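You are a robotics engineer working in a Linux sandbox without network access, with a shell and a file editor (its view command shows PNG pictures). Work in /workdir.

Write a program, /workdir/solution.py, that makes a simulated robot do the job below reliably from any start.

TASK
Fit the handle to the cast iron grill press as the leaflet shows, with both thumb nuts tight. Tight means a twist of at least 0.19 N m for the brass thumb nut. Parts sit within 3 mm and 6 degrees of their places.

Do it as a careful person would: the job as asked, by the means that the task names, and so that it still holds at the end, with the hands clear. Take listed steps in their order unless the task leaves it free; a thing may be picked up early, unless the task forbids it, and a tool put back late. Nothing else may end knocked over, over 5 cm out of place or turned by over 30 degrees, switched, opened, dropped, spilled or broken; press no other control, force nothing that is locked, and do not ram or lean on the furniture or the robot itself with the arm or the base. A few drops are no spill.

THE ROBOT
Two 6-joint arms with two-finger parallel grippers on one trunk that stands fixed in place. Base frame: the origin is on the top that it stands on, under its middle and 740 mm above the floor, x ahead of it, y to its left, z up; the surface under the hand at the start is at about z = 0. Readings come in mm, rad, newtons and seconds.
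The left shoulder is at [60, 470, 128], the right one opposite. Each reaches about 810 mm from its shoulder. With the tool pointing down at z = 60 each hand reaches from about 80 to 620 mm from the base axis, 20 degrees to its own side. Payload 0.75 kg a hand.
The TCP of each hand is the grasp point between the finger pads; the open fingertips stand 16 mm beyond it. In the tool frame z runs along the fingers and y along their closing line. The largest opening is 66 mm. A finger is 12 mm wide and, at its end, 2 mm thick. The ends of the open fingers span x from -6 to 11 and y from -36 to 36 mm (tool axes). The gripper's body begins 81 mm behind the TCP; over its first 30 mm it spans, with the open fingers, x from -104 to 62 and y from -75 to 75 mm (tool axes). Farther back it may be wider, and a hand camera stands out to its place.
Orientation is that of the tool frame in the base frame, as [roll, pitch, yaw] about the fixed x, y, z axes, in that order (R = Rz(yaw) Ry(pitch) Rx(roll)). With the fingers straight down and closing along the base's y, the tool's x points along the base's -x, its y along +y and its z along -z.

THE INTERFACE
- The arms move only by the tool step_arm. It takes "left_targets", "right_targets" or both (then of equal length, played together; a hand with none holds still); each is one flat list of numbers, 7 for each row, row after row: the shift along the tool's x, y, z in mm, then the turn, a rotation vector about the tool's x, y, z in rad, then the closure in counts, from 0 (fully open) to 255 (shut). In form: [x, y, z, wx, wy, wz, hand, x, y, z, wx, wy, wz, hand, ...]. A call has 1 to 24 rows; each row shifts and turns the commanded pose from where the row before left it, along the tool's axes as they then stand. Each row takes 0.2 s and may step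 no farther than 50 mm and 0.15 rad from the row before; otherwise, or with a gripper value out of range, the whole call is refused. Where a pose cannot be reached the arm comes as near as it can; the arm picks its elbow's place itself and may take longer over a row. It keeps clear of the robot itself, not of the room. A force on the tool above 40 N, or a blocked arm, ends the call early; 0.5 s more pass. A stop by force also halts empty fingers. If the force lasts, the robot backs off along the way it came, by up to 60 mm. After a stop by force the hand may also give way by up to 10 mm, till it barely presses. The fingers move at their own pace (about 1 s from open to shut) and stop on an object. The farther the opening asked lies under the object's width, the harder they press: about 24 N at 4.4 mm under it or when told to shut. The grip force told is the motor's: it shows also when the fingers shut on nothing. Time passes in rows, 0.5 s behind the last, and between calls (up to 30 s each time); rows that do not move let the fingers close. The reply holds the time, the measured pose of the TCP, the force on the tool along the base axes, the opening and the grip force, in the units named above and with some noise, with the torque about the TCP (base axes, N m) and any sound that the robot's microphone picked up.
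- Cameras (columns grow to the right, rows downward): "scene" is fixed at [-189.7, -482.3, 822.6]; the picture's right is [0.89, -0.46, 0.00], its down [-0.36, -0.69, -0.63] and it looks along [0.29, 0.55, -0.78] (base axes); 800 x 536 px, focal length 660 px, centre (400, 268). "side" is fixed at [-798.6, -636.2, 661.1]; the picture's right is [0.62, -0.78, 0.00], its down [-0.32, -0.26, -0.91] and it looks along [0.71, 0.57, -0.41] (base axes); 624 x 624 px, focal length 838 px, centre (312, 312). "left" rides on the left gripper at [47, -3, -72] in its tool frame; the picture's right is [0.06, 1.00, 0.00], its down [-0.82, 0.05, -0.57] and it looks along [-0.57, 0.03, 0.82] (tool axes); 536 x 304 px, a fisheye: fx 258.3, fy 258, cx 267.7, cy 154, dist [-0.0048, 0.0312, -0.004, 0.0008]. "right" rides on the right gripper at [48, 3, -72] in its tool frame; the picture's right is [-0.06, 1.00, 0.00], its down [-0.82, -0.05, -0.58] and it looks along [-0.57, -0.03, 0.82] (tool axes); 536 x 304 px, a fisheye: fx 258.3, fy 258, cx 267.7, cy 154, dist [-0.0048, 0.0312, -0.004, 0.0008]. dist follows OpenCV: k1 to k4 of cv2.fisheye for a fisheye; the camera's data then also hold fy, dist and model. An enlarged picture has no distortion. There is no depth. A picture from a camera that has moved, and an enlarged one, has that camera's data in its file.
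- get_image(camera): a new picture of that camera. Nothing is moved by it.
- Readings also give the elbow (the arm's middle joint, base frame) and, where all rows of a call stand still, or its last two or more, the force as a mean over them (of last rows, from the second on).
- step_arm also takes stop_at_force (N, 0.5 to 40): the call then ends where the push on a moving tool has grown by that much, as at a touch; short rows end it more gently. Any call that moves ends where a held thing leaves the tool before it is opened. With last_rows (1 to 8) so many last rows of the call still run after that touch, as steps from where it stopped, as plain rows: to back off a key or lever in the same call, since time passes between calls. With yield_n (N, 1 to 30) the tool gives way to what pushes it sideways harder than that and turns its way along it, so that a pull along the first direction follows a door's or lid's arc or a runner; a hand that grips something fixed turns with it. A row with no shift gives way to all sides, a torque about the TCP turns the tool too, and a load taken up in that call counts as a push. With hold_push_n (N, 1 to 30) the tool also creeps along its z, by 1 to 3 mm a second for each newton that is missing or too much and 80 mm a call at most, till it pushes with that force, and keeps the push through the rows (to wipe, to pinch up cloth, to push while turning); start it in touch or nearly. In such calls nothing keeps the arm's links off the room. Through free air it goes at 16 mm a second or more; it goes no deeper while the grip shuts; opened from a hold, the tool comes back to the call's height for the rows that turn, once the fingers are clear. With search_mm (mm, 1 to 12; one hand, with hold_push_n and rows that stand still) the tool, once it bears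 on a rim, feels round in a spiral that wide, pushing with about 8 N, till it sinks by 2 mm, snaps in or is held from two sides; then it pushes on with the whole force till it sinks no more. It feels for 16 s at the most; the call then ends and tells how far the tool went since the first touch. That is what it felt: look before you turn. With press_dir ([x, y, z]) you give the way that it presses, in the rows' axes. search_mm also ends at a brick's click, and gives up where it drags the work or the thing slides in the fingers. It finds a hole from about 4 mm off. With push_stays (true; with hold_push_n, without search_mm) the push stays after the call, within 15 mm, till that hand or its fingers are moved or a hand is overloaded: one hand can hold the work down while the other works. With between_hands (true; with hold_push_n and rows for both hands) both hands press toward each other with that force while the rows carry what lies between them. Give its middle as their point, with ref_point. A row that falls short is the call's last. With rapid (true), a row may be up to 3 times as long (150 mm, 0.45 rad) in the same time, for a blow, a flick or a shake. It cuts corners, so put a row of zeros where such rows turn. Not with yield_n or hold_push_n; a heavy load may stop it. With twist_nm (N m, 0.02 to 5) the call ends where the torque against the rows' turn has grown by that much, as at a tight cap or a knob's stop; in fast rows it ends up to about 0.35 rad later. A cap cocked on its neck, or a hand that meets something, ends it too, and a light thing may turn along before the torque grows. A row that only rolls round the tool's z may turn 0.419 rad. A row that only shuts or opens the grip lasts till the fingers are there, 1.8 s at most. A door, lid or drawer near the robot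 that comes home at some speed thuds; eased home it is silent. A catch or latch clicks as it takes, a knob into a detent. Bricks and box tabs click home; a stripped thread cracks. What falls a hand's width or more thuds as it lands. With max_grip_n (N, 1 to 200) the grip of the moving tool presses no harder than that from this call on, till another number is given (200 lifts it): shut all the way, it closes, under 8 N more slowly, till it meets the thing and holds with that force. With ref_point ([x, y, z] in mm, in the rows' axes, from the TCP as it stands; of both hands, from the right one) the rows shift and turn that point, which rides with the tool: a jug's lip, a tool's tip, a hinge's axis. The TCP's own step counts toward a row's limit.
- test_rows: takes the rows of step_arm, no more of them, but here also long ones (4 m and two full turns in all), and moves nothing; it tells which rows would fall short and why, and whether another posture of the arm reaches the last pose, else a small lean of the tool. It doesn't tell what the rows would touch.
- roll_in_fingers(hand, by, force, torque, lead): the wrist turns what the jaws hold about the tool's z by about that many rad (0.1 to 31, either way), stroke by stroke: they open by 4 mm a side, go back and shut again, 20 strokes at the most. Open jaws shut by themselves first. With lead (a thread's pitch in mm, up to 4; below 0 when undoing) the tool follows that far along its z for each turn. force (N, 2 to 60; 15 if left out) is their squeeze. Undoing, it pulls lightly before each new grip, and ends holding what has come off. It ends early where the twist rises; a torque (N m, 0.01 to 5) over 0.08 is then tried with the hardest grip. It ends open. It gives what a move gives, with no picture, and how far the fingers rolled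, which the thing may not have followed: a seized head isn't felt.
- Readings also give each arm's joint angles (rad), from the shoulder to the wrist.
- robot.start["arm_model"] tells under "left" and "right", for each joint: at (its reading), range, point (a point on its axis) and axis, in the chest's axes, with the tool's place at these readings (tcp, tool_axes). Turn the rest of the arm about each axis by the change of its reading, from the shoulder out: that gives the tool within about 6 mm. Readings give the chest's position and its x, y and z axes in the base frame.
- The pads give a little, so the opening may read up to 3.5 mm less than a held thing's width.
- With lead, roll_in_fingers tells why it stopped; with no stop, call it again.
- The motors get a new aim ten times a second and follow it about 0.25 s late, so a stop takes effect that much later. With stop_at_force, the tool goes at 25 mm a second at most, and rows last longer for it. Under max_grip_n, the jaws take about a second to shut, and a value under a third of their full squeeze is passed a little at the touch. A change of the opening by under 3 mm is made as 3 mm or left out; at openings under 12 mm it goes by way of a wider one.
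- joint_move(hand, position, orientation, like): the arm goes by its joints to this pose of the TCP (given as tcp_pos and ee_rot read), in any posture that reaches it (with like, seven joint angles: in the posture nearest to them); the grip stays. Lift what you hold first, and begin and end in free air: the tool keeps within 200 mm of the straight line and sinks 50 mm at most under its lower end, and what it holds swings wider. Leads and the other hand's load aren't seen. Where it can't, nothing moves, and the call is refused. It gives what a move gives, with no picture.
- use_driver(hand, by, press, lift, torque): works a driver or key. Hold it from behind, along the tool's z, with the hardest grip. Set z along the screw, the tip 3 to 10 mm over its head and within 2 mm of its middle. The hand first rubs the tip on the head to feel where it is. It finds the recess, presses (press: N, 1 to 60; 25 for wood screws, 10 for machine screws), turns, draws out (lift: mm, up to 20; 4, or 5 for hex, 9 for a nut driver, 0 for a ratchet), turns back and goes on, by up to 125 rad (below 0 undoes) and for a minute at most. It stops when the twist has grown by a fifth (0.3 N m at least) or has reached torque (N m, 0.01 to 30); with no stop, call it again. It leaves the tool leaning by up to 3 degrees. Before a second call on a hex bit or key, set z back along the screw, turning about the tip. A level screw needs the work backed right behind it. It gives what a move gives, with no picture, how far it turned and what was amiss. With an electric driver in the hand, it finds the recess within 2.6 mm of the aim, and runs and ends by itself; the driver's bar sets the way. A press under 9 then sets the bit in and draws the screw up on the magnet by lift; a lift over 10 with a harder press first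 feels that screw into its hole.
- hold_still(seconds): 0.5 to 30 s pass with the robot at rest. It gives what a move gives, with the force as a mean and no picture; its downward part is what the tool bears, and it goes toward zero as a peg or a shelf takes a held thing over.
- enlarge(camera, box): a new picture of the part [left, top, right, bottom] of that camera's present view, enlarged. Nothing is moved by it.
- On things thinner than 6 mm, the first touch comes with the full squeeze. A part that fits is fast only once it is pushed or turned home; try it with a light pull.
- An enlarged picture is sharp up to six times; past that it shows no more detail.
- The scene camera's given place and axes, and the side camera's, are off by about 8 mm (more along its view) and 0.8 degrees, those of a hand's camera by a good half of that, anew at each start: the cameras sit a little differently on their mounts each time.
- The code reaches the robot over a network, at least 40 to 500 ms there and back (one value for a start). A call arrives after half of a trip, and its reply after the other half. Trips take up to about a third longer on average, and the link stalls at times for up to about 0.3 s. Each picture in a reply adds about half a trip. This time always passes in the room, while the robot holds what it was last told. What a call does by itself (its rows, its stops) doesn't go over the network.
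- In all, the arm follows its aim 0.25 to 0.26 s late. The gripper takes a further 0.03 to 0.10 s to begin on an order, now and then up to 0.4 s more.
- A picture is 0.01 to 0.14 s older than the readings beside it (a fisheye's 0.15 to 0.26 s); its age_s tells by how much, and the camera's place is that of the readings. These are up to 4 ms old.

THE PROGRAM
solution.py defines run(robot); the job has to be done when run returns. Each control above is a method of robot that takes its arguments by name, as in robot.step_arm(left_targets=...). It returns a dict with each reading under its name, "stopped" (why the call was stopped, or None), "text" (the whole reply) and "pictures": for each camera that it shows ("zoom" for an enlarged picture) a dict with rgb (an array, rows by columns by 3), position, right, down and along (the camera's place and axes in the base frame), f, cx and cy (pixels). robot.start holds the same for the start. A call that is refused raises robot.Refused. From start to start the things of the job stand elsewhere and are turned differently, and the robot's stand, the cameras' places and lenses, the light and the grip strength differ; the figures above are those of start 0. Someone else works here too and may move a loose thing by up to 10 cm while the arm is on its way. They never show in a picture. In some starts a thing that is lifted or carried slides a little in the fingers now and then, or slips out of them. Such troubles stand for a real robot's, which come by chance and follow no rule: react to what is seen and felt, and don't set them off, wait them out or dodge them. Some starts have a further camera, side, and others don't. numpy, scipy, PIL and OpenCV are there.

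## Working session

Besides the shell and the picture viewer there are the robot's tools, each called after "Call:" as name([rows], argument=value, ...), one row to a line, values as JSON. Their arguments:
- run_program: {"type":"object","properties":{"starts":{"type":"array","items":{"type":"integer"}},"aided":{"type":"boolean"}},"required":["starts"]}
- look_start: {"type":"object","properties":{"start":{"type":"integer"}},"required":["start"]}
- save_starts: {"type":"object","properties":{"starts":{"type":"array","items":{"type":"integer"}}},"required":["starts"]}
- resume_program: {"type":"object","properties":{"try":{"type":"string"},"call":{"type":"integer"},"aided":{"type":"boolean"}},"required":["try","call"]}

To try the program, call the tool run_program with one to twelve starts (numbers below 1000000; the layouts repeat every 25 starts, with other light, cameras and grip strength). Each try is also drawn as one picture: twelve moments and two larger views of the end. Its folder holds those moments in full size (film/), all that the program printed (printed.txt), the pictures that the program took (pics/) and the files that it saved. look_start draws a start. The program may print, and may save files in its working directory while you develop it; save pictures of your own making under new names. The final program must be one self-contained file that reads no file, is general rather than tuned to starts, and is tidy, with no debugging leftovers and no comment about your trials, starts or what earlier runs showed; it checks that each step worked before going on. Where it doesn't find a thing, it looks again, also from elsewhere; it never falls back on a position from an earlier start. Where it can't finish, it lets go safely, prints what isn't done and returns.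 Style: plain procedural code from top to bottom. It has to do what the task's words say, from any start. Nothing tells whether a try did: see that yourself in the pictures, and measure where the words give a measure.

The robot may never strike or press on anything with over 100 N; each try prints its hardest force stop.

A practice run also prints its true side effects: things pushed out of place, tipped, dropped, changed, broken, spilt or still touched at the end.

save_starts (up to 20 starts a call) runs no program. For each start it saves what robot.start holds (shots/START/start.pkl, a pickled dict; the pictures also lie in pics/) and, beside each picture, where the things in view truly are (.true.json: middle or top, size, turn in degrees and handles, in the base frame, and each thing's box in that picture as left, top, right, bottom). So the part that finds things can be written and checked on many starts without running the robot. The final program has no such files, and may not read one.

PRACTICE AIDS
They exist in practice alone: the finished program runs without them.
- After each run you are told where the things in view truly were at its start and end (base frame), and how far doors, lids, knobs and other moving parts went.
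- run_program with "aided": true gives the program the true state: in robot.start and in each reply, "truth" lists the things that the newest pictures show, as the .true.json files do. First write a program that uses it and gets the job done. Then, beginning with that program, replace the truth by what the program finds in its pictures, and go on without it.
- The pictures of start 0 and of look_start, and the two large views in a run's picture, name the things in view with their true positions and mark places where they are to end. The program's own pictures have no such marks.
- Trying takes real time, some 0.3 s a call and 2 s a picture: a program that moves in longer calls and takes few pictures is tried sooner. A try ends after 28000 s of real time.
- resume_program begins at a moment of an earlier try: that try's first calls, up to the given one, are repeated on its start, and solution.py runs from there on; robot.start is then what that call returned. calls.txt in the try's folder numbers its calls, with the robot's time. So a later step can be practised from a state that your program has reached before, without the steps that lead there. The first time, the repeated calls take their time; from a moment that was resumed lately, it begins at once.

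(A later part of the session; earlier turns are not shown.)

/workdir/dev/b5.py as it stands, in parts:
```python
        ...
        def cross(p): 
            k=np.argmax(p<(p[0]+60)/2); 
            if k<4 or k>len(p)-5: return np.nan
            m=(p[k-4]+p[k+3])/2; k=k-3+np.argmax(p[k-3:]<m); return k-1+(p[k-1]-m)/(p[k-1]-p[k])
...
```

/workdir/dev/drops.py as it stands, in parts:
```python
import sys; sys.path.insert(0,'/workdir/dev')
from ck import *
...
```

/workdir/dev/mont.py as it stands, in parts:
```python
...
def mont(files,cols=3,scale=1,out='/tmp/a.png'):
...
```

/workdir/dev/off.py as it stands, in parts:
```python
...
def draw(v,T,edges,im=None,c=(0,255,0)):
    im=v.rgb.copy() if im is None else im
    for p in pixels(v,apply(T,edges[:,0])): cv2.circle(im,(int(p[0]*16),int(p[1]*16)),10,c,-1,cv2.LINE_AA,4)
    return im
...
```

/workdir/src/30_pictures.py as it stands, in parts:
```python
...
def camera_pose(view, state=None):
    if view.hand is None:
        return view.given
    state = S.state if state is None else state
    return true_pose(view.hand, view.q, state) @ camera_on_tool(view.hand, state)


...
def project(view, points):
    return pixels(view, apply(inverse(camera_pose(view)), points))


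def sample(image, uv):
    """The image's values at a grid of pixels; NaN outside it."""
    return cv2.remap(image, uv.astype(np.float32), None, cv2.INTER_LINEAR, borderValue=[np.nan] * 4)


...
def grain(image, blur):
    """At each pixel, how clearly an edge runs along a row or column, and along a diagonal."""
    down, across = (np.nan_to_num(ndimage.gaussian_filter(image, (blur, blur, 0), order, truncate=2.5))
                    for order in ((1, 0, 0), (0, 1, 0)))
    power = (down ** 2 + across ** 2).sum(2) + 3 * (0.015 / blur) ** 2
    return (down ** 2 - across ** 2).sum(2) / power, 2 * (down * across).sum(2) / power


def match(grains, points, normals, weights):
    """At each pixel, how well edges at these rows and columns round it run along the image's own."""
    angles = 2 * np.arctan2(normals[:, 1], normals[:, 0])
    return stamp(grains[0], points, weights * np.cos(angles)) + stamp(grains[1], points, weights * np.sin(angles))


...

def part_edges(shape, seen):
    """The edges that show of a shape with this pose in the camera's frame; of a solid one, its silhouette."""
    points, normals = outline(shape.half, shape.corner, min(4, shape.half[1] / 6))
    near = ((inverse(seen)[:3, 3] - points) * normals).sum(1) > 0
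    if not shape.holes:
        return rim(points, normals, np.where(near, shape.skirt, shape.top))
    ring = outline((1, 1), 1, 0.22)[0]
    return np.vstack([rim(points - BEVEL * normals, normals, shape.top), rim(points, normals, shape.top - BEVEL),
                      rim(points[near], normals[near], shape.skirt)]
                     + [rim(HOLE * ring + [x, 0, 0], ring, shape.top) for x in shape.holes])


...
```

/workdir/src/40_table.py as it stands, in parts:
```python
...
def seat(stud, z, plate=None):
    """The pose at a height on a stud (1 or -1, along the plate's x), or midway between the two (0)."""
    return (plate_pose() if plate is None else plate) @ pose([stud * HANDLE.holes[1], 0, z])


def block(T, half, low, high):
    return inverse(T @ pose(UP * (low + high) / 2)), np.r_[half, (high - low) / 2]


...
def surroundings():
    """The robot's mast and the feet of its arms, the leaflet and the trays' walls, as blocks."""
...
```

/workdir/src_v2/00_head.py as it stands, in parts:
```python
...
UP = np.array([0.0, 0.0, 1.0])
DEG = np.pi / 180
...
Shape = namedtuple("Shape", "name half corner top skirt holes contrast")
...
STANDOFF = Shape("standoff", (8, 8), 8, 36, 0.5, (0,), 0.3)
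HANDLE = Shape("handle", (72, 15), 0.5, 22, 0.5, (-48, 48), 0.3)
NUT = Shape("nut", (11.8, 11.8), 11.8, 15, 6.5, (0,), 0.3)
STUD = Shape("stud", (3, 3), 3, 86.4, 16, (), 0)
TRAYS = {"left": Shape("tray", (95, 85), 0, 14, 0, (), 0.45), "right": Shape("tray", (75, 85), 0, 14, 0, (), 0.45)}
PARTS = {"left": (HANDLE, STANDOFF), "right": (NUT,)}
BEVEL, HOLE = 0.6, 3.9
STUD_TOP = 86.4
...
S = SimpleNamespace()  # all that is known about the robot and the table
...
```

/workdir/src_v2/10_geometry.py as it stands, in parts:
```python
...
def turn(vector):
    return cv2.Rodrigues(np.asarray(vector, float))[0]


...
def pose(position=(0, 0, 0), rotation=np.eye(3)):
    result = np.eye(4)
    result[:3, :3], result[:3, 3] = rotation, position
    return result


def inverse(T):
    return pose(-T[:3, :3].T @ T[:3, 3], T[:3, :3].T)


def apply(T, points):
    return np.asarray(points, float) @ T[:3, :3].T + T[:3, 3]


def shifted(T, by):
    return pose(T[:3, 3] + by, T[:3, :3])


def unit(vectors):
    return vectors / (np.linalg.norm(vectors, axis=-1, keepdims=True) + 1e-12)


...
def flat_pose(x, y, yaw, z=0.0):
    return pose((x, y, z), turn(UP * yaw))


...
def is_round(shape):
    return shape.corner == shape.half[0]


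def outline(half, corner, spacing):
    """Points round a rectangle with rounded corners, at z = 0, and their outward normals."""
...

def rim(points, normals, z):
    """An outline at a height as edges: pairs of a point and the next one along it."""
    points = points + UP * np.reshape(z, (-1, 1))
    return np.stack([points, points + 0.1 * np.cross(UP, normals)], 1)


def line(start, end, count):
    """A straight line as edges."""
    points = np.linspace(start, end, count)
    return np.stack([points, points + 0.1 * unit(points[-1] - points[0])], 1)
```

View /tmp/a.png

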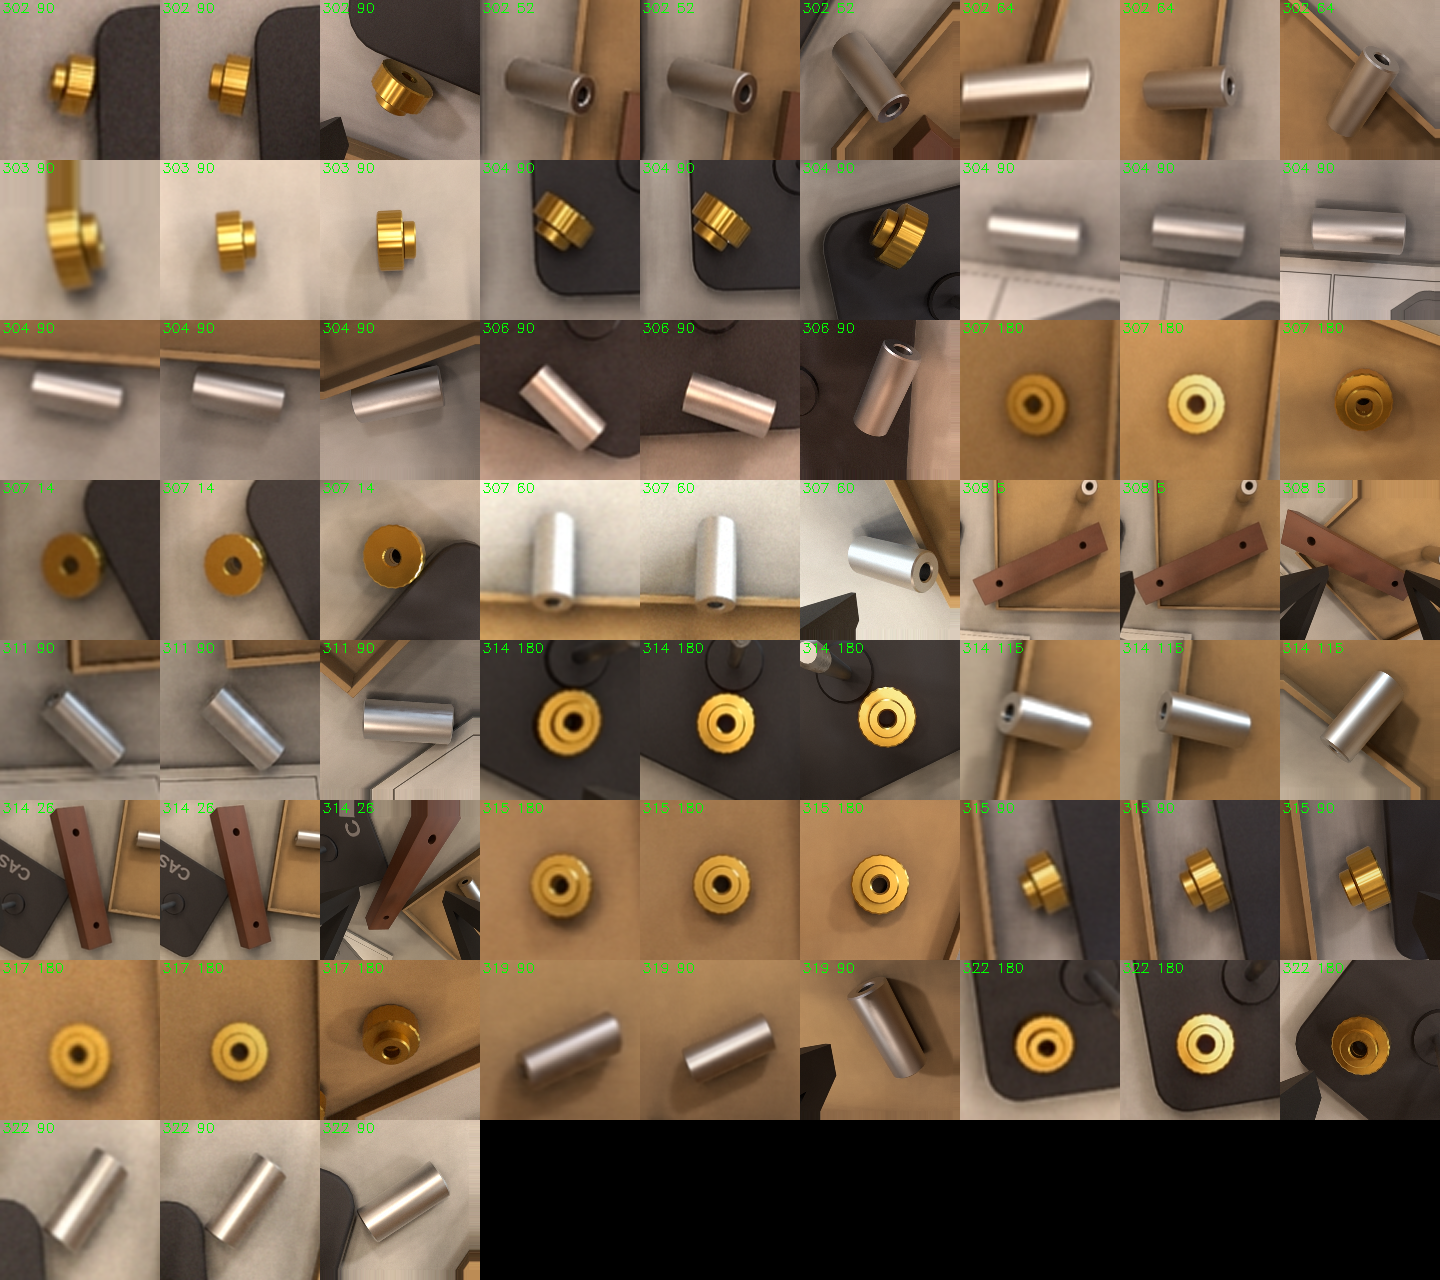

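```bash
cd /workdir && python3 - <<'E'
import sys; sys.path.insert(0,'/workdir/dev'); from ed import *
sub('00_head.py','''STUD = Shape(''','''HUB = Shape("hub", (7, 7), 7, 6.5, 0.5, (0,), 0)  # of a nut
STUD = Shape(''')
sub('00_head.py','''BEVEL, HOLE''','''# The tilts in which a fallen part is looked for, and the steps in which it is turned meanwhile (degrees).
FALLEN = {STANDOFF: ((90, 10), (58, 10)), NUT: ((180, 360), (90, 12), (54, 20)), HANDLE: ((90, 3),)}
BEVEL, HOLE''')
sub('10_geometry.py','''def rim(points''','''def shell(shape, T):
    """Points along the upper and lower edges of a shape at a pose."""
    return apply(T, np.vstack([outline(piece.half, piece.corner, 3)[0] + UP * z
                               for piece in [shape] + [HUB] * (shape is NUT) for z in (piece.skirt, piece.top - BEVEL)]))


def lying(shape, tilt, yaw):
    """The pose of a part that rests over the origin, tilted by so many degrees; the handle about its length."""
    T = flat_pose(0, 0, yaw) @ pose(rotation=turn([tilt * DEG, 0, 0])) @ pose(-UP * shape.top / 2)
    return shifted(T, -UP * (shell(shape, T)[:, 2].min() - BEVEL * abs(T[2, 2])))


def rim(points''')
fn('30_pictures.py','part_edges','''
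def unhidden(edges, camera, shape, z):
    """The edges that a round shape's cross-section at this height doesn't hide from the camera."""
    points = edges[:, 0]
    share = (z - points[:, 2]) / (camera[2] - points[:, 2])
    crossing = points + share[:, None] * (camera - points)
    return edges[(share <= 0) | (np.hypot(*crossing[:, :2].T) > shape.corner)]


def part_edges(shape, seen):
    """The edges that show of a shape with this pose in the camera's frame; of a solid one, its silhouette."""
    camera, spacing = inverse(seen)[:3, 3], min(4, shape.half[1] / 6)
    points, normals = outline(shape.half, shape.corner, spacing)
    near = ((camera - points) * normals).sum(1) > 0
    if not shape.holes:
        return rim(points, normals, np.where(near, shape.skirt, shape.top))
    ring, edges = outline((1, 1), 1, 0.22)[0], []
    for z, outward in ((shape.top - BEVEL, BEVEL), (shape.skirt, -BEVEL)):
        if unit(camera - UP * z)[2] * np.sign(outward) > 0.1:
            edges += [rim(points - BEVEL * normals, normals, z + outward), rim(points, normals, z)]
            edges += [rim(HOLE * ring + [x, 0, 0], ring, z + outward) for x in shape.holes if shape is not NUT or outward > 0]
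        else:
            edges += [rim(points[near], normals[near], z)]
    count = int((shape.top - shape.skirt) * np.hypot(*unit(camera)[:2]) / spacing)
    if is_round(shape) and count > 1:
        sideways = shape.corner * unit(np.cross(UP, camera))
        edges += [line(foot + UP * (shape.skirt + 1), foot + UP * (shape.top - 1), count) for foot in (sideways, -sideways)]
    if shape is NUT:
        return np.vstack([unhidden(np.vstack(edges), camera, HUB, 1), unhidden(part_edges(HUB, seen), camera, NUT, NUT.skirt)])
    return np.vstack(edges)


def search_fallen(view, shape, centre, half):
    """Where a part lies near a place on the floor, however it has fallen: scores from 0 to 1 and poses, best first."""
    step, camera = np.clip(shape.half[0] / 33, 1, 3), camera_pose(view)
    reach, level = half + max(shape.half[0], shape.top / 2) + 8, centre + UP * shape.half[1]
    axis = np.arange(-reach, reach, step)
    grid = np.dstack([*np.meshgrid(axis, axis, indexing="ij"), np.zeros((len(axis),) * 2)])
    grains = grain(sample(view.log, project(view, grid + level)), 1)
    poses = [lying(shape, tilt, yaw * DEG) for tilt, by in FALLEN[shape]
             for yaw in range(0, 180 if tilt == 90 and shape is not NUT else 360, by)]
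    scores = []
    for T in poses:
        rays = apply(T, part_edges(shape, inverse(camera) @ shifted(T, centre))) + centre - camera[:3, 3]
        cast = (camera[:3, 3] - level + rays * (level[2] - camera[2, 3]) / rays[..., 2:]) / step
        normals = unit(np.cross(UP, cast[:, 1] - cast[:, 0]))
        across = np.abs(normals @ T[:3, 0]) > 0.7
        scores.append(np.prod([np.maximum(match(grains, cast[group, 0], normals[group], 1 / group.sum()), 0) ** 0.5
                               for group in (across, ~across)], axis=0))
    best, which = np.max(scores, 0) * (np.abs(grid).max(2) <= half), np.argmax(scores, 0)
    peaks = np.argwhere((best == ndimage.maximum_filter(best, int(14 / step))) & (best > 0.1))
    return [(best[i, j], shifted(poses[which[i, j]], centre + grid[i, j])) for i, j in peaks]
''')
E
python3 - <<'E'
import sys; sys.path.insert(0,'/workdir/dev')
from ck import *
C=pickle.load(open('/workdir/dev/drops.pkl','rb'))
for c in C:
    for v in c['views']: v.nan=np.isnan(v.log[...,0]); v.log=v.whole=None
    for l in c['snap']['lens'].values(): l.log=l.whole=None
pickle.dump(C,open('/workdir/dev/drops.pkl','wb'))
E
cat > dev/g1.py <<'E'
import sys,time; sys.path.insert(0,'/workdir/dev')
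from ck import *
SH={s.name:s for s in (NUT,STANDOFF,HANDLE)}
def load():
    C=pickle.load(open('/workdir/dev/drops.pkl','rb'))
    for c in C:
        vars(S).update(c['snap']); S.loose=[]; S.mounted=[]; S.held={}; S.upset=True
        for v in c['views']:
            v.whole=np.log(cv2.GaussianBlur(v.rgb.astype(np.float32),(0,0),0.8)+15); v.log=v.whole.copy(); v.log[v.nan]=np.nan
        yield c
        for v in c['views']: v.log=v.whole=None
def mid(shape,T): return apply(T,UP*shape.top/2)
if __name__=='__main__':
  for c in load():
    sh=SH[c['name']]
    if c['tilt']<3 or sh is HANDLE: continue
    v=c['views'][0]; S.state=v.state; t=time.time(); cam=camera_pose(v)
    centre=cam[:3,3]-cam[:3,2]*cam[2,3]/cam[2,2]; centre[2]=2
    found=sorted((f for dx,dy in product(np.arange(-165,166,110),repeat=2) for f in search_fallen(v,sh,centre+[dx,dy,0],55)),key=lambda f:-f[0])
    d=[np.linalg.norm(mid(sh,T)-c['c']) for s,T in found]; k=[i for i,x in enumerate(d) if x<14][:1]
    print(c['run'][-3:],sh.name,c['tilt'],'rank',k,[(round(float(found[i][0]),2),round(np.degrees(np.arccos(found[i][1][2,2]))),round(float(d[i]))) for i in k],'false',[round(float(s),2) for (s,T),x in zip(found,d) if x>14][:4],round(time.time()-t,1))
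E
ls -la dev/drops.pkl; python3 dev/g1.py
```

```text
-rw-r--r-- 1 agent agent 139378085 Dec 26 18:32 dev/drops.pkl
302 nut 90.0 rank [3] [(0.56, 180, 2)] false [0.66, 0.58, 0.57, 0.5] 12.1
302 standoff 52.0 rank [2] [(0.58, 58, 3)] false [0.63, 0.62, 0.58, 0.58] 7.7
302 standoff 64.0 rank [15] [(0.49, 58, 6)] false [0.61, 0.6, 0.58, 0.56] 8.4
303 nut 90.0 rank [4] [(0.59, 180, 10)] false [0.68, 0.67, 0.65, 0.61] 9.4
304 nut 90.0 rank [8] [(0.53, 54, 11)] false [0.68, 0.66, 0.64, 0.59] 8.3
304 standoff 90.0 rank [23] [(0.44, 90, 6)] false [0.62, 0.61, 0.6, 0.6] 7.7
304 standoff 90.0 rank [2] [(0.51, 90, 3)] false [0.59, 0.56, 0.45, 0.45] 11.2
306 standoff 90.0 rank [0] [(0.69, 90, 12)] false [0.6, 0.56, 0.55, 0.52] 12.4
307 nut 180.0 rank [0] [(0.83, 180, 4)] false [0.61, 0.56, 0.54, 0.53] 13.1
307 nut 14.0 rank [1] [(0.69, 180, 5)] false [0.77, 0.63, 0.56, 0.47] 12.6
307 standoff 60.0 rank [0] [(0.64, 90, 7)] false [0.52, 0.49, 0.48, 0.48] 10.7
311 standoff 90.0 rank [1] [(0.62, 90, 3)] false [0.65, 0.57, 0.57, 0.53] 10.1
314 nut 180.0 rank [0] [(0.82, 180, 12)] false [0.72, 0.71, 0.65, 0.65] 12.4
314 standoff 115.0 rank [7] [(0.51, 90, 8)] false [0.71, 0.64, 0.62, 0.58] 14.2
315 nut 180.0 rank [0] [(0.68, 180, 4)] false [0.57, 0.53, 0.51, 0.48] 14.4
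315 nut 90.0 rank [6] [(0.52, 180, 3)] false [0.71, 0.66, 0.66, 0.65] 14.1
317 nut 180.0 rank [0] [(0.71, 180, 6)] false [0.66, 0.66, 0.63, 0.6] 13.5
319 standoff 90.0 rank [9] [(0.49, 90, 9)] false [0.6, 0.6, 0.54, 0.54] 13.2
322 nut 180.0 rank [0] [(0.83, 180, 12)] false [0.65, 0.63, 0.44, 0.43] 13.7
322 standoff 90.0 rank [2] [(0.59, 90, 2)] false [0.62, 0.61, 0.57, 0.54] 12.4
```

```bash
cd /workdir && cat > dev/g2.py <<'E'
from g1 import *
ims=[]
for c in load():
    sh=SH[c['name']]
    if (c['run'][-3:],c['tilt'],sh.name) not in (('304',90,'standoff'),('319',90,'standoff'),('314',115,'standoff'),('315',90,'nut'),('302',52,'standoff')): continue
    v=c['views'][0]; S.state=v.state; t=time.time(); cam=camera_pose(v)
    centre=cam[:3,3]-cam[:3,2]*cam[2,3]/cam[2,2]; centre[2]=2
    found=sorted((f for dx,dy in product(np.arange(-165,166,110),repeat=2) for f in search_fallen(v,sh,centre+[dx,dy,0],55)),key=lambda f:-f[0])
    im=v.rgb.copy()
    for s,T in found[:12]:
        seen=inverse(cam)@T; draw(v,seen,part_edges(sh,seen)[::3],im); cv2.putText(im,'%.2f'%s,tuple(project(v,mid(sh,T)[None])[0].astype(int)+12),0,0.4,(255,0,255))
    ims.append(im)
mont(ims,3,0.9)
E
python3 dev/g2.py
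```

```text
(no output)
```

View /tmp/a.png

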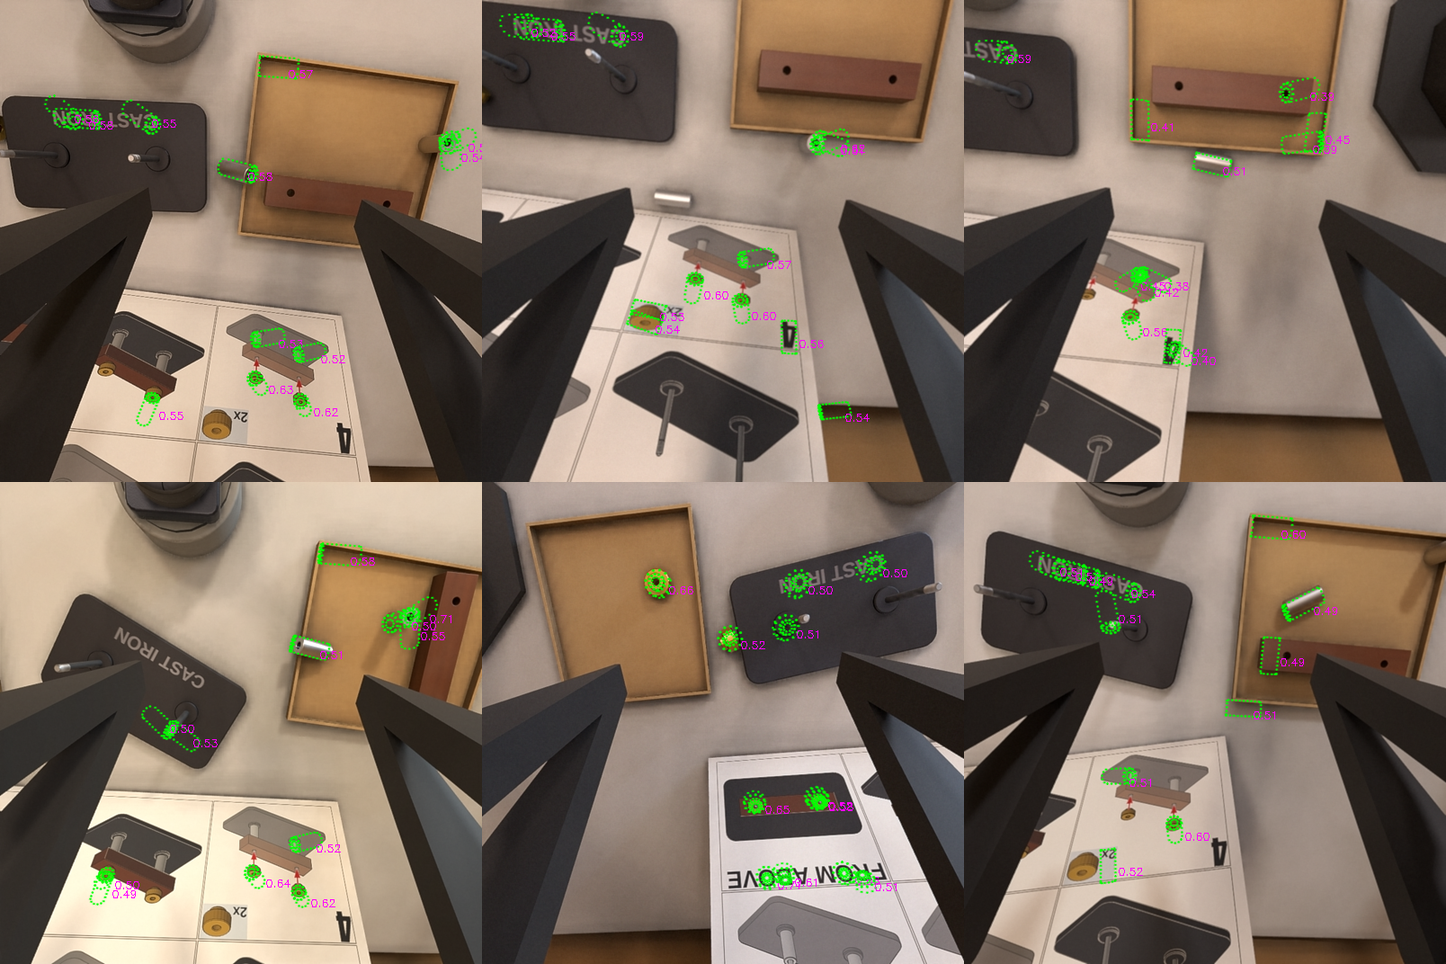

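```bash
cd /workdir && python3 - <<'E'
import sys; sys.path.insert(0,'/workdir/dev'); from ed import *
sub('00_head.py','FALLEN = {STANDOFF: ((90, 10), (58, 10)), NUT: ((180, 360), (90, 12), (54, 20)), HANDLE: ((90, 3),)}','FALLEN = {STANDOFF: ((90, 12), (58, 12)), NUT: ((0, 360), (180, 360), (90, 15), (54, 24)), HANDLE: ((90, 3),)}')
fn('30_pictures.py','search_fallen','''
def in_line(camera, points, blocks):
    """Which of the sight lines from the camera through these points meet a block."""
    met = np.zeros(points.shape[:-1], bool)
    for into, half in blocks:
        start, ends = apply(into, camera), apply(into, points)
        shares = np.stack([(side * (half + 1.5) - start) / (ends - start + 1e-9) for side in (1, -1)])
        met |= np.maximum(shares.min(0).max(-1), 0) < shares.max(0).min(-1)
    return met


def search_fallen(view, shape, centre, half, step, known):
    """Where a part lies near a place on the floor, however it has fallen: scores from 0 to 1 and poses.

    The edges of known blocks don't count, and those along the part count only together with those across it.
    """
    camera, level = camera_pose(view)[:3, 3], centre + UP * shape.half[1]
    reach = half + max(shape.half[0], shape.top / 2) + 8
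    axis = np.arange(-reach, reach, step)
    grid = np.dstack([*np.meshgrid(axis, axis, indexing="ij"), np.zeros((len(axis),) * 2)])
    free = ~in_line(camera, grid + level, known)
    grains = [image * free for image in grain(sample(view.log, project(view, grid + level)), 1)]
    poses = [lying(shape, tilt, yaw * DEG) for tilt, by in FALLEN[shape]
             for yaw in range(0, 180 if tilt == 90 and shape is not NUT else 360, by)]
    scores = []
    for T in poses:
        rays = apply(T, part_edges(shape, inverse(pose(camera - centre)) @ T)) + centre - camera
        cast = (camera - level + rays * (level[2] - camera[2]) / rays[..., 2:]) / step
        points, normals = cast[:, 0], unit(np.cross(UP, cast[:, 1] - cast[:, 0]))
        weights = 1 / np.exp(-((points[:, None] - points) ** 2).sum(2) * (step / 2.5) ** 2).sum(1)
        across = np.abs(normals @ T[:3, 0]) > 0.7
        scores.append(np.prod([np.maximum(match(grains, points, normals, group / group.sum()), 0) ** 0.5
                               for group in (weights * across, weights * ~across)], axis=0))
    best, which = np.max(scores, 0) * (np.abs(grid).max(2) <= half), np.argmax(scores, 0)
    peaks = np.argwhere((best == ndimage.maximum_filter(best, int(30 / step))) & (best > 0.1))
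    return [(best[i, j], shifted(poses[which[i, j]], centre + grid[i, j])) for i, j in peaks]
''')
E
cat > dev/g2.py <<'E'
from g1 import *
step=float(sys.argv[1])
for c in load():
    sh=SH[c['name']]
    if c['tilt']<3 or sh is HANDLE: continue
    v=c['views'][0]; S.state=v.state; t=time.time(); cam=camera_pose(v)
    centre=cam[:3,3]-cam[:3,2]*cam[2,3]/cam[2,2]; centre[2]=2
    known=surroundings()+[block(seat(s,0),(3,3),0,STUD_TOP) for s in (1,-1)]
    for t_ in v.e['truth']:
        for s in (NUT,STANDOFF,HANDLE):
            if s.name in t_['name'] and 'tray' not in t_['name'] and t_['tilt']==0: known.append(block(flat_pose(*t_['centre'][:2],t_['yaw']*DEG,t_['foot_top_z'][0]),s.half,0,s.top))
    found=sorted((f for dx,dy in product((-140,0,140),repeat=2) for f in search_fallen(v,sh,centre+[dx,dy,0],70,step,known)),key=lambda f:-f[0])
    d=[np.linalg.norm(mid(sh,T)-c['c']) for s,T in found]; k=[i for i,x in enumerate(d) if x<14][:1]
    print(c['run'][-3:],sh.name,c['tilt'],'rank',k,[(round(float(found[i][0]),2),round(np.degrees(np.arccos(found[i][1][2,2]))),round(float(d[i]))) for i in k],'false',[round(float(s),2) for (s,T),x in zip(found,d) if x>14][:4],round(time.time()-t,1))
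E
python3 dev/g2.py 1.5 > /tmp/o1 & python3 dev/g2.py 1.0 > /tmp/o2; wait; cat /tmp/o1; cut -d' ' -f4- /tmp/o2
```

```text
302 nut 90.0 rank [] [] false [0.42, 0.36, 0.36, 0.34] 4.2
302 standoff 52.0 rank [] [] false [0.59, 0.54, 0.53, 0.35] 3.3
302 standoff 64.0 rank [9] [(0.33, 58, 14)] false [0.62, 0.56, 0.54, 0.46] 3.8
303 nut 90.0 rank [0] [(0.71, 180, 10)] false [0.4, 0.39, 0.37, 0.36] 3.7
304 nut 90.0 rank [] [] false [0.4, 0.36, 0.34, 0.32] 3.7
304 standoff 90.0 rank [] [] false [0.58, 0.56, 0.55, 0.37] 3.1
304 standoff 90.0 rank [] [] false [0.64, 0.38, 0.35, 0.34] 3.1
306 standoff 90.0 rank [] [] false [0.54, 0.54, 0.37, 0.34] 3.3
307 nut 180.0 rank [0] [(0.54, 0, 4)] false [0.36, 0.32, 0.27, 0.27] 3.8
307 nut 14.0 rank [] [] false [0.73, 0.4, 0.38, 0.35] 3.8
307 standoff 60.0 rank [0] [(0.54, 58, 7)] false [0.38, 0.37, 0.37, 0.36] 3.5
311 standoff 90.0 rank [] [] false [0.65, 0.53, 0.51, 0.38] 3.9
314 nut 180.0 rank [] [] false [0.35, 0.34, 0.31, 0.3] 4.3
314 standoff 115.0 rank [1] [(0.4, 90, 12)] false [0.41, 0.36, 0.34, 0.34] 3.6
315 nut 180.0 rank [0] [(0.75, 0, 3)] false [0.39, 0.38, 0.35, 0.35] 4.1
315 nut 90.0 rank [] [] false [0.75, 0.42, 0.38, 0.37] 4.1
317 nut 180.0 rank [1] [(0.29, 54, 3)] false [0.33, 0.27, 0.26, 0.24] 4.0
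319 standoff 90.0 rank [0] [(0.57, 58, 13)] false [0.56, 0.56, 0.54, 0.5] 3.5
322 nut 180.0 rank [] [] false [0.31, 0.29, 0.28, 0.27] 3.7
322 standoff 90.0 rank [0] [(0.6, 90, 3)] false [0.6, 0.55, 0.53, 0.39] 3.2
rank [] [] false [0.39, 0.38, 0.37, 0.34] 7.4
rank [] [] false [0.59, 0.5, 0.49, 0.34] 4.9
rank [] [] false [0.51, 0.51, 0.5, 0.44] 4.6
rank [0] [(0.61, 180, 8)] false [0.4, 0.34, 0.34, 0.32] 4.8
rank [] [] false [0.38, 0.36, 0.36, 0.32] 4.9
rank [] [] false [0.55, 0.54, 0.53, 0.35] 5.1
rank [] [] false [0.54, 0.33, 0.31, 0.31] 4.9
rank [] [] false [0.49, 0.47, 0.45, 0.38] 5.4
rank [0] [(0.58, 0, 4)] false [0.37, 0.29, 0.25, 0.24] 5.7
rank [] [] false [0.81, 0.43, 0.35, 0.35] 5.4
rank [0] [(0.55, 90, 7)] false [0.4, 0.37, 0.35, 0.32] 5.4
rank [] [] false [0.57, 0.51, 0.44, 0.36] 5.2
rank [] [] false [0.35, 0.34, 0.3, 0.25] 5.0
rank [0] [(0.36, 90, 11)] false [0.34, 0.34, 0.34, 0.33] 4.7
rank [0] [(0.82, 0, 3)] false [0.37, 0.34, 0.34, 0.33] 5.2
rank [] [] false [0.81, 0.46, 0.36, 0.35] 5.2
rank [1] [(0.27, 54, 3)] false [0.32, 0.26, 0.24, 0.23] 5.4
rank [0] [(0.61, 58, 13)] false [0.61, 0.53, 0.52, 0.42] 4.9
rank [] [] false [0.28, 0.25, 0.25, 0.24] 5.1
rank [0] [(0.58, 90, 2)] false [0.56, 0.52, 0.42, 0.36] 4.9
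```

```bash
cd /workdir && python3 - <<'E'
import sys; sys.path.insert(0,'/workdir/dev'); from ed import *
sub('30_pictures.py','np.maximum(shares.min(0).max(-1), 0) < shares.max(0).min(-1)','np.maximum(shares.min(0).max(-1), 0) < np.minimum(shares.max(0).min(-1), 1.02)')
E
python3 dev/g2.py 1.5 > /tmp/o1 & python3 dev/g2.py 2.0 > /tmp/o2; wait; paste /tmp/o1 <(cut -d' ' -f4- /tmp/o2)
```

```text
302 nut 90.0 rank [0] [(0.57, 180, 2)] false [0.42, 0.36, 0.36, 0.35] 4.6	rank [0] [(0.59, 180, 2)] false [0.43, 0.43, 0.4, 0.37] 6.2
302 standoff 52.0 rank [3] [(0.49, 58, 11)] false [0.59, 0.54, 0.53, 0.4] 4.8	rank [2] [(0.5, 58, 10)] false [0.59, 0.59, 0.44, 0.42] 4.7
302 standoff 64.0 rank [13] [(0.34, 58, 14)] false [0.62, 0.56, 0.54, 0.54] 5.2	rank [] [] false [0.61, 0.55, 0.5, 0.48] 4.6
303 nut 90.0 rank [0] [(0.71, 180, 10)] false [0.41, 0.4, 0.39, 0.37] 5.5	rank [0] [(0.76, 180, 10)] false [0.44, 0.43, 0.42, 0.41] 6.0
304 nut 90.0 rank [] [] false [0.64, 0.44, 0.44, 0.4] 4.3	rank [] [] false [0.7, 0.44, 0.43, 0.42] 5.4
304 standoff 90.0 rank [3] [(0.48, 90, 6)] false [0.58, 0.56, 0.55, 0.38] 3.7	rank [2] [(0.48, 90, 3)] false [0.57, 0.56, 0.43, 0.41] 3.0
304 standoff 90.0 rank [1] [(0.55, 90, 3)] false [0.64, 0.38, 0.36, 0.35] 3.7	rank [1] [(0.53, 90, 4)] false [0.61, 0.4, 0.39, 0.37] 3.0
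306 standoff 90.0 rank [0] [(0.79, 90, 11)] false [0.54, 0.54, 0.42, 0.4] 3.6	rank [0] [(0.77, 90, 11)] false [0.62, 0.49, 0.47, 0.41] 3.0
307 nut 180.0 rank [0] [(0.88, 0, 4)] false [0.4, 0.36, 0.36, 0.36] 4.3	rank [0] [(0.85, 0, 3)] false [0.45, 0.41, 0.39, 0.39] 3.8
307 nut 14.0 rank [0] [(0.85, 0, 4)] false [0.73, 0.44, 0.38, 0.35] 4.4	rank [0] [(0.87, 180, 4)] false [0.7, 0.43, 0.41, 0.4] 3.9
307 standoff 60.0 rank [0] [(0.54, 58, 7)] false [0.44, 0.41, 0.37, 0.36] 4.4	rank [0] [(0.56, 90, 9)] false [0.46, 0.41, 0.39, 0.36] 3.2
311 standoff 90.0 rank [1] [(0.59, 90, 5)] false [0.65, 0.53, 0.51, 0.38] 4.9	rank [1] [(0.58, 90, 4)] false [0.63, 0.51, 0.49, 0.42] 3.0
314 nut 180.0 rank [0] [(0.79, 180, 12)] false [0.42, 0.37, 0.37, 0.36] 5.9	rank [0] [(0.75, 180, 12)] false [0.42, 0.36, 0.36, 0.35] 4.0
314 standoff 115.0 rank [3] [(0.43, 90, 11)] false [0.58, 0.48, 0.45, 0.41] 4.9	rank [2] [(0.44, 90, 11)] false [0.66, 0.47, 0.43, 0.43] 3.0
315 nut 180.0 rank [0] [(0.75, 0, 3)] false [0.46, 0.39, 0.38, 0.36] 5.8	rank [0] [(0.75, 0, 3)] false [0.46, 0.43, 0.4, 0.39] 5.4
315 nut 90.0 rank [1] [(0.58, 180, 2)] false [0.75, 0.47, 0.46, 0.41] 5.8	rank [1] [(0.61, 180, 2)] false [0.71, 0.48, 0.44, 0.42] 5.9
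317 nut 180.0 rank [0] [(0.84, 0, 6)] false [0.37, 0.33, 0.33, 0.32] 6.0	rank [0] [(0.85, 0, 5)] false [0.37, 0.34, 0.33, 0.31] 5.9
319 standoff 90.0 rank [0] [(0.57, 58, 13)] false [0.56, 0.56, 0.54, 0.51] 5.2	rank [] [] false [0.62, 0.56, 0.54, 0.52] 4.2
322 nut 180.0 rank [0] [(0.86, 0, 13)] false [0.4, 0.36, 0.35, 0.34] 5.8	rank [0] [(0.85, 180, 12)] false [0.36, 0.35, 0.34, 0.32] 4.2
322 standoff 90.0 rank [0] [(0.6, 90, 3)] false [0.6, 0.55, 0.53, 0.49] 4.2	rank [0] [(0.6, 90, 3)] false [0.55, 0.52, 0.49, 0.43] 3.2
```

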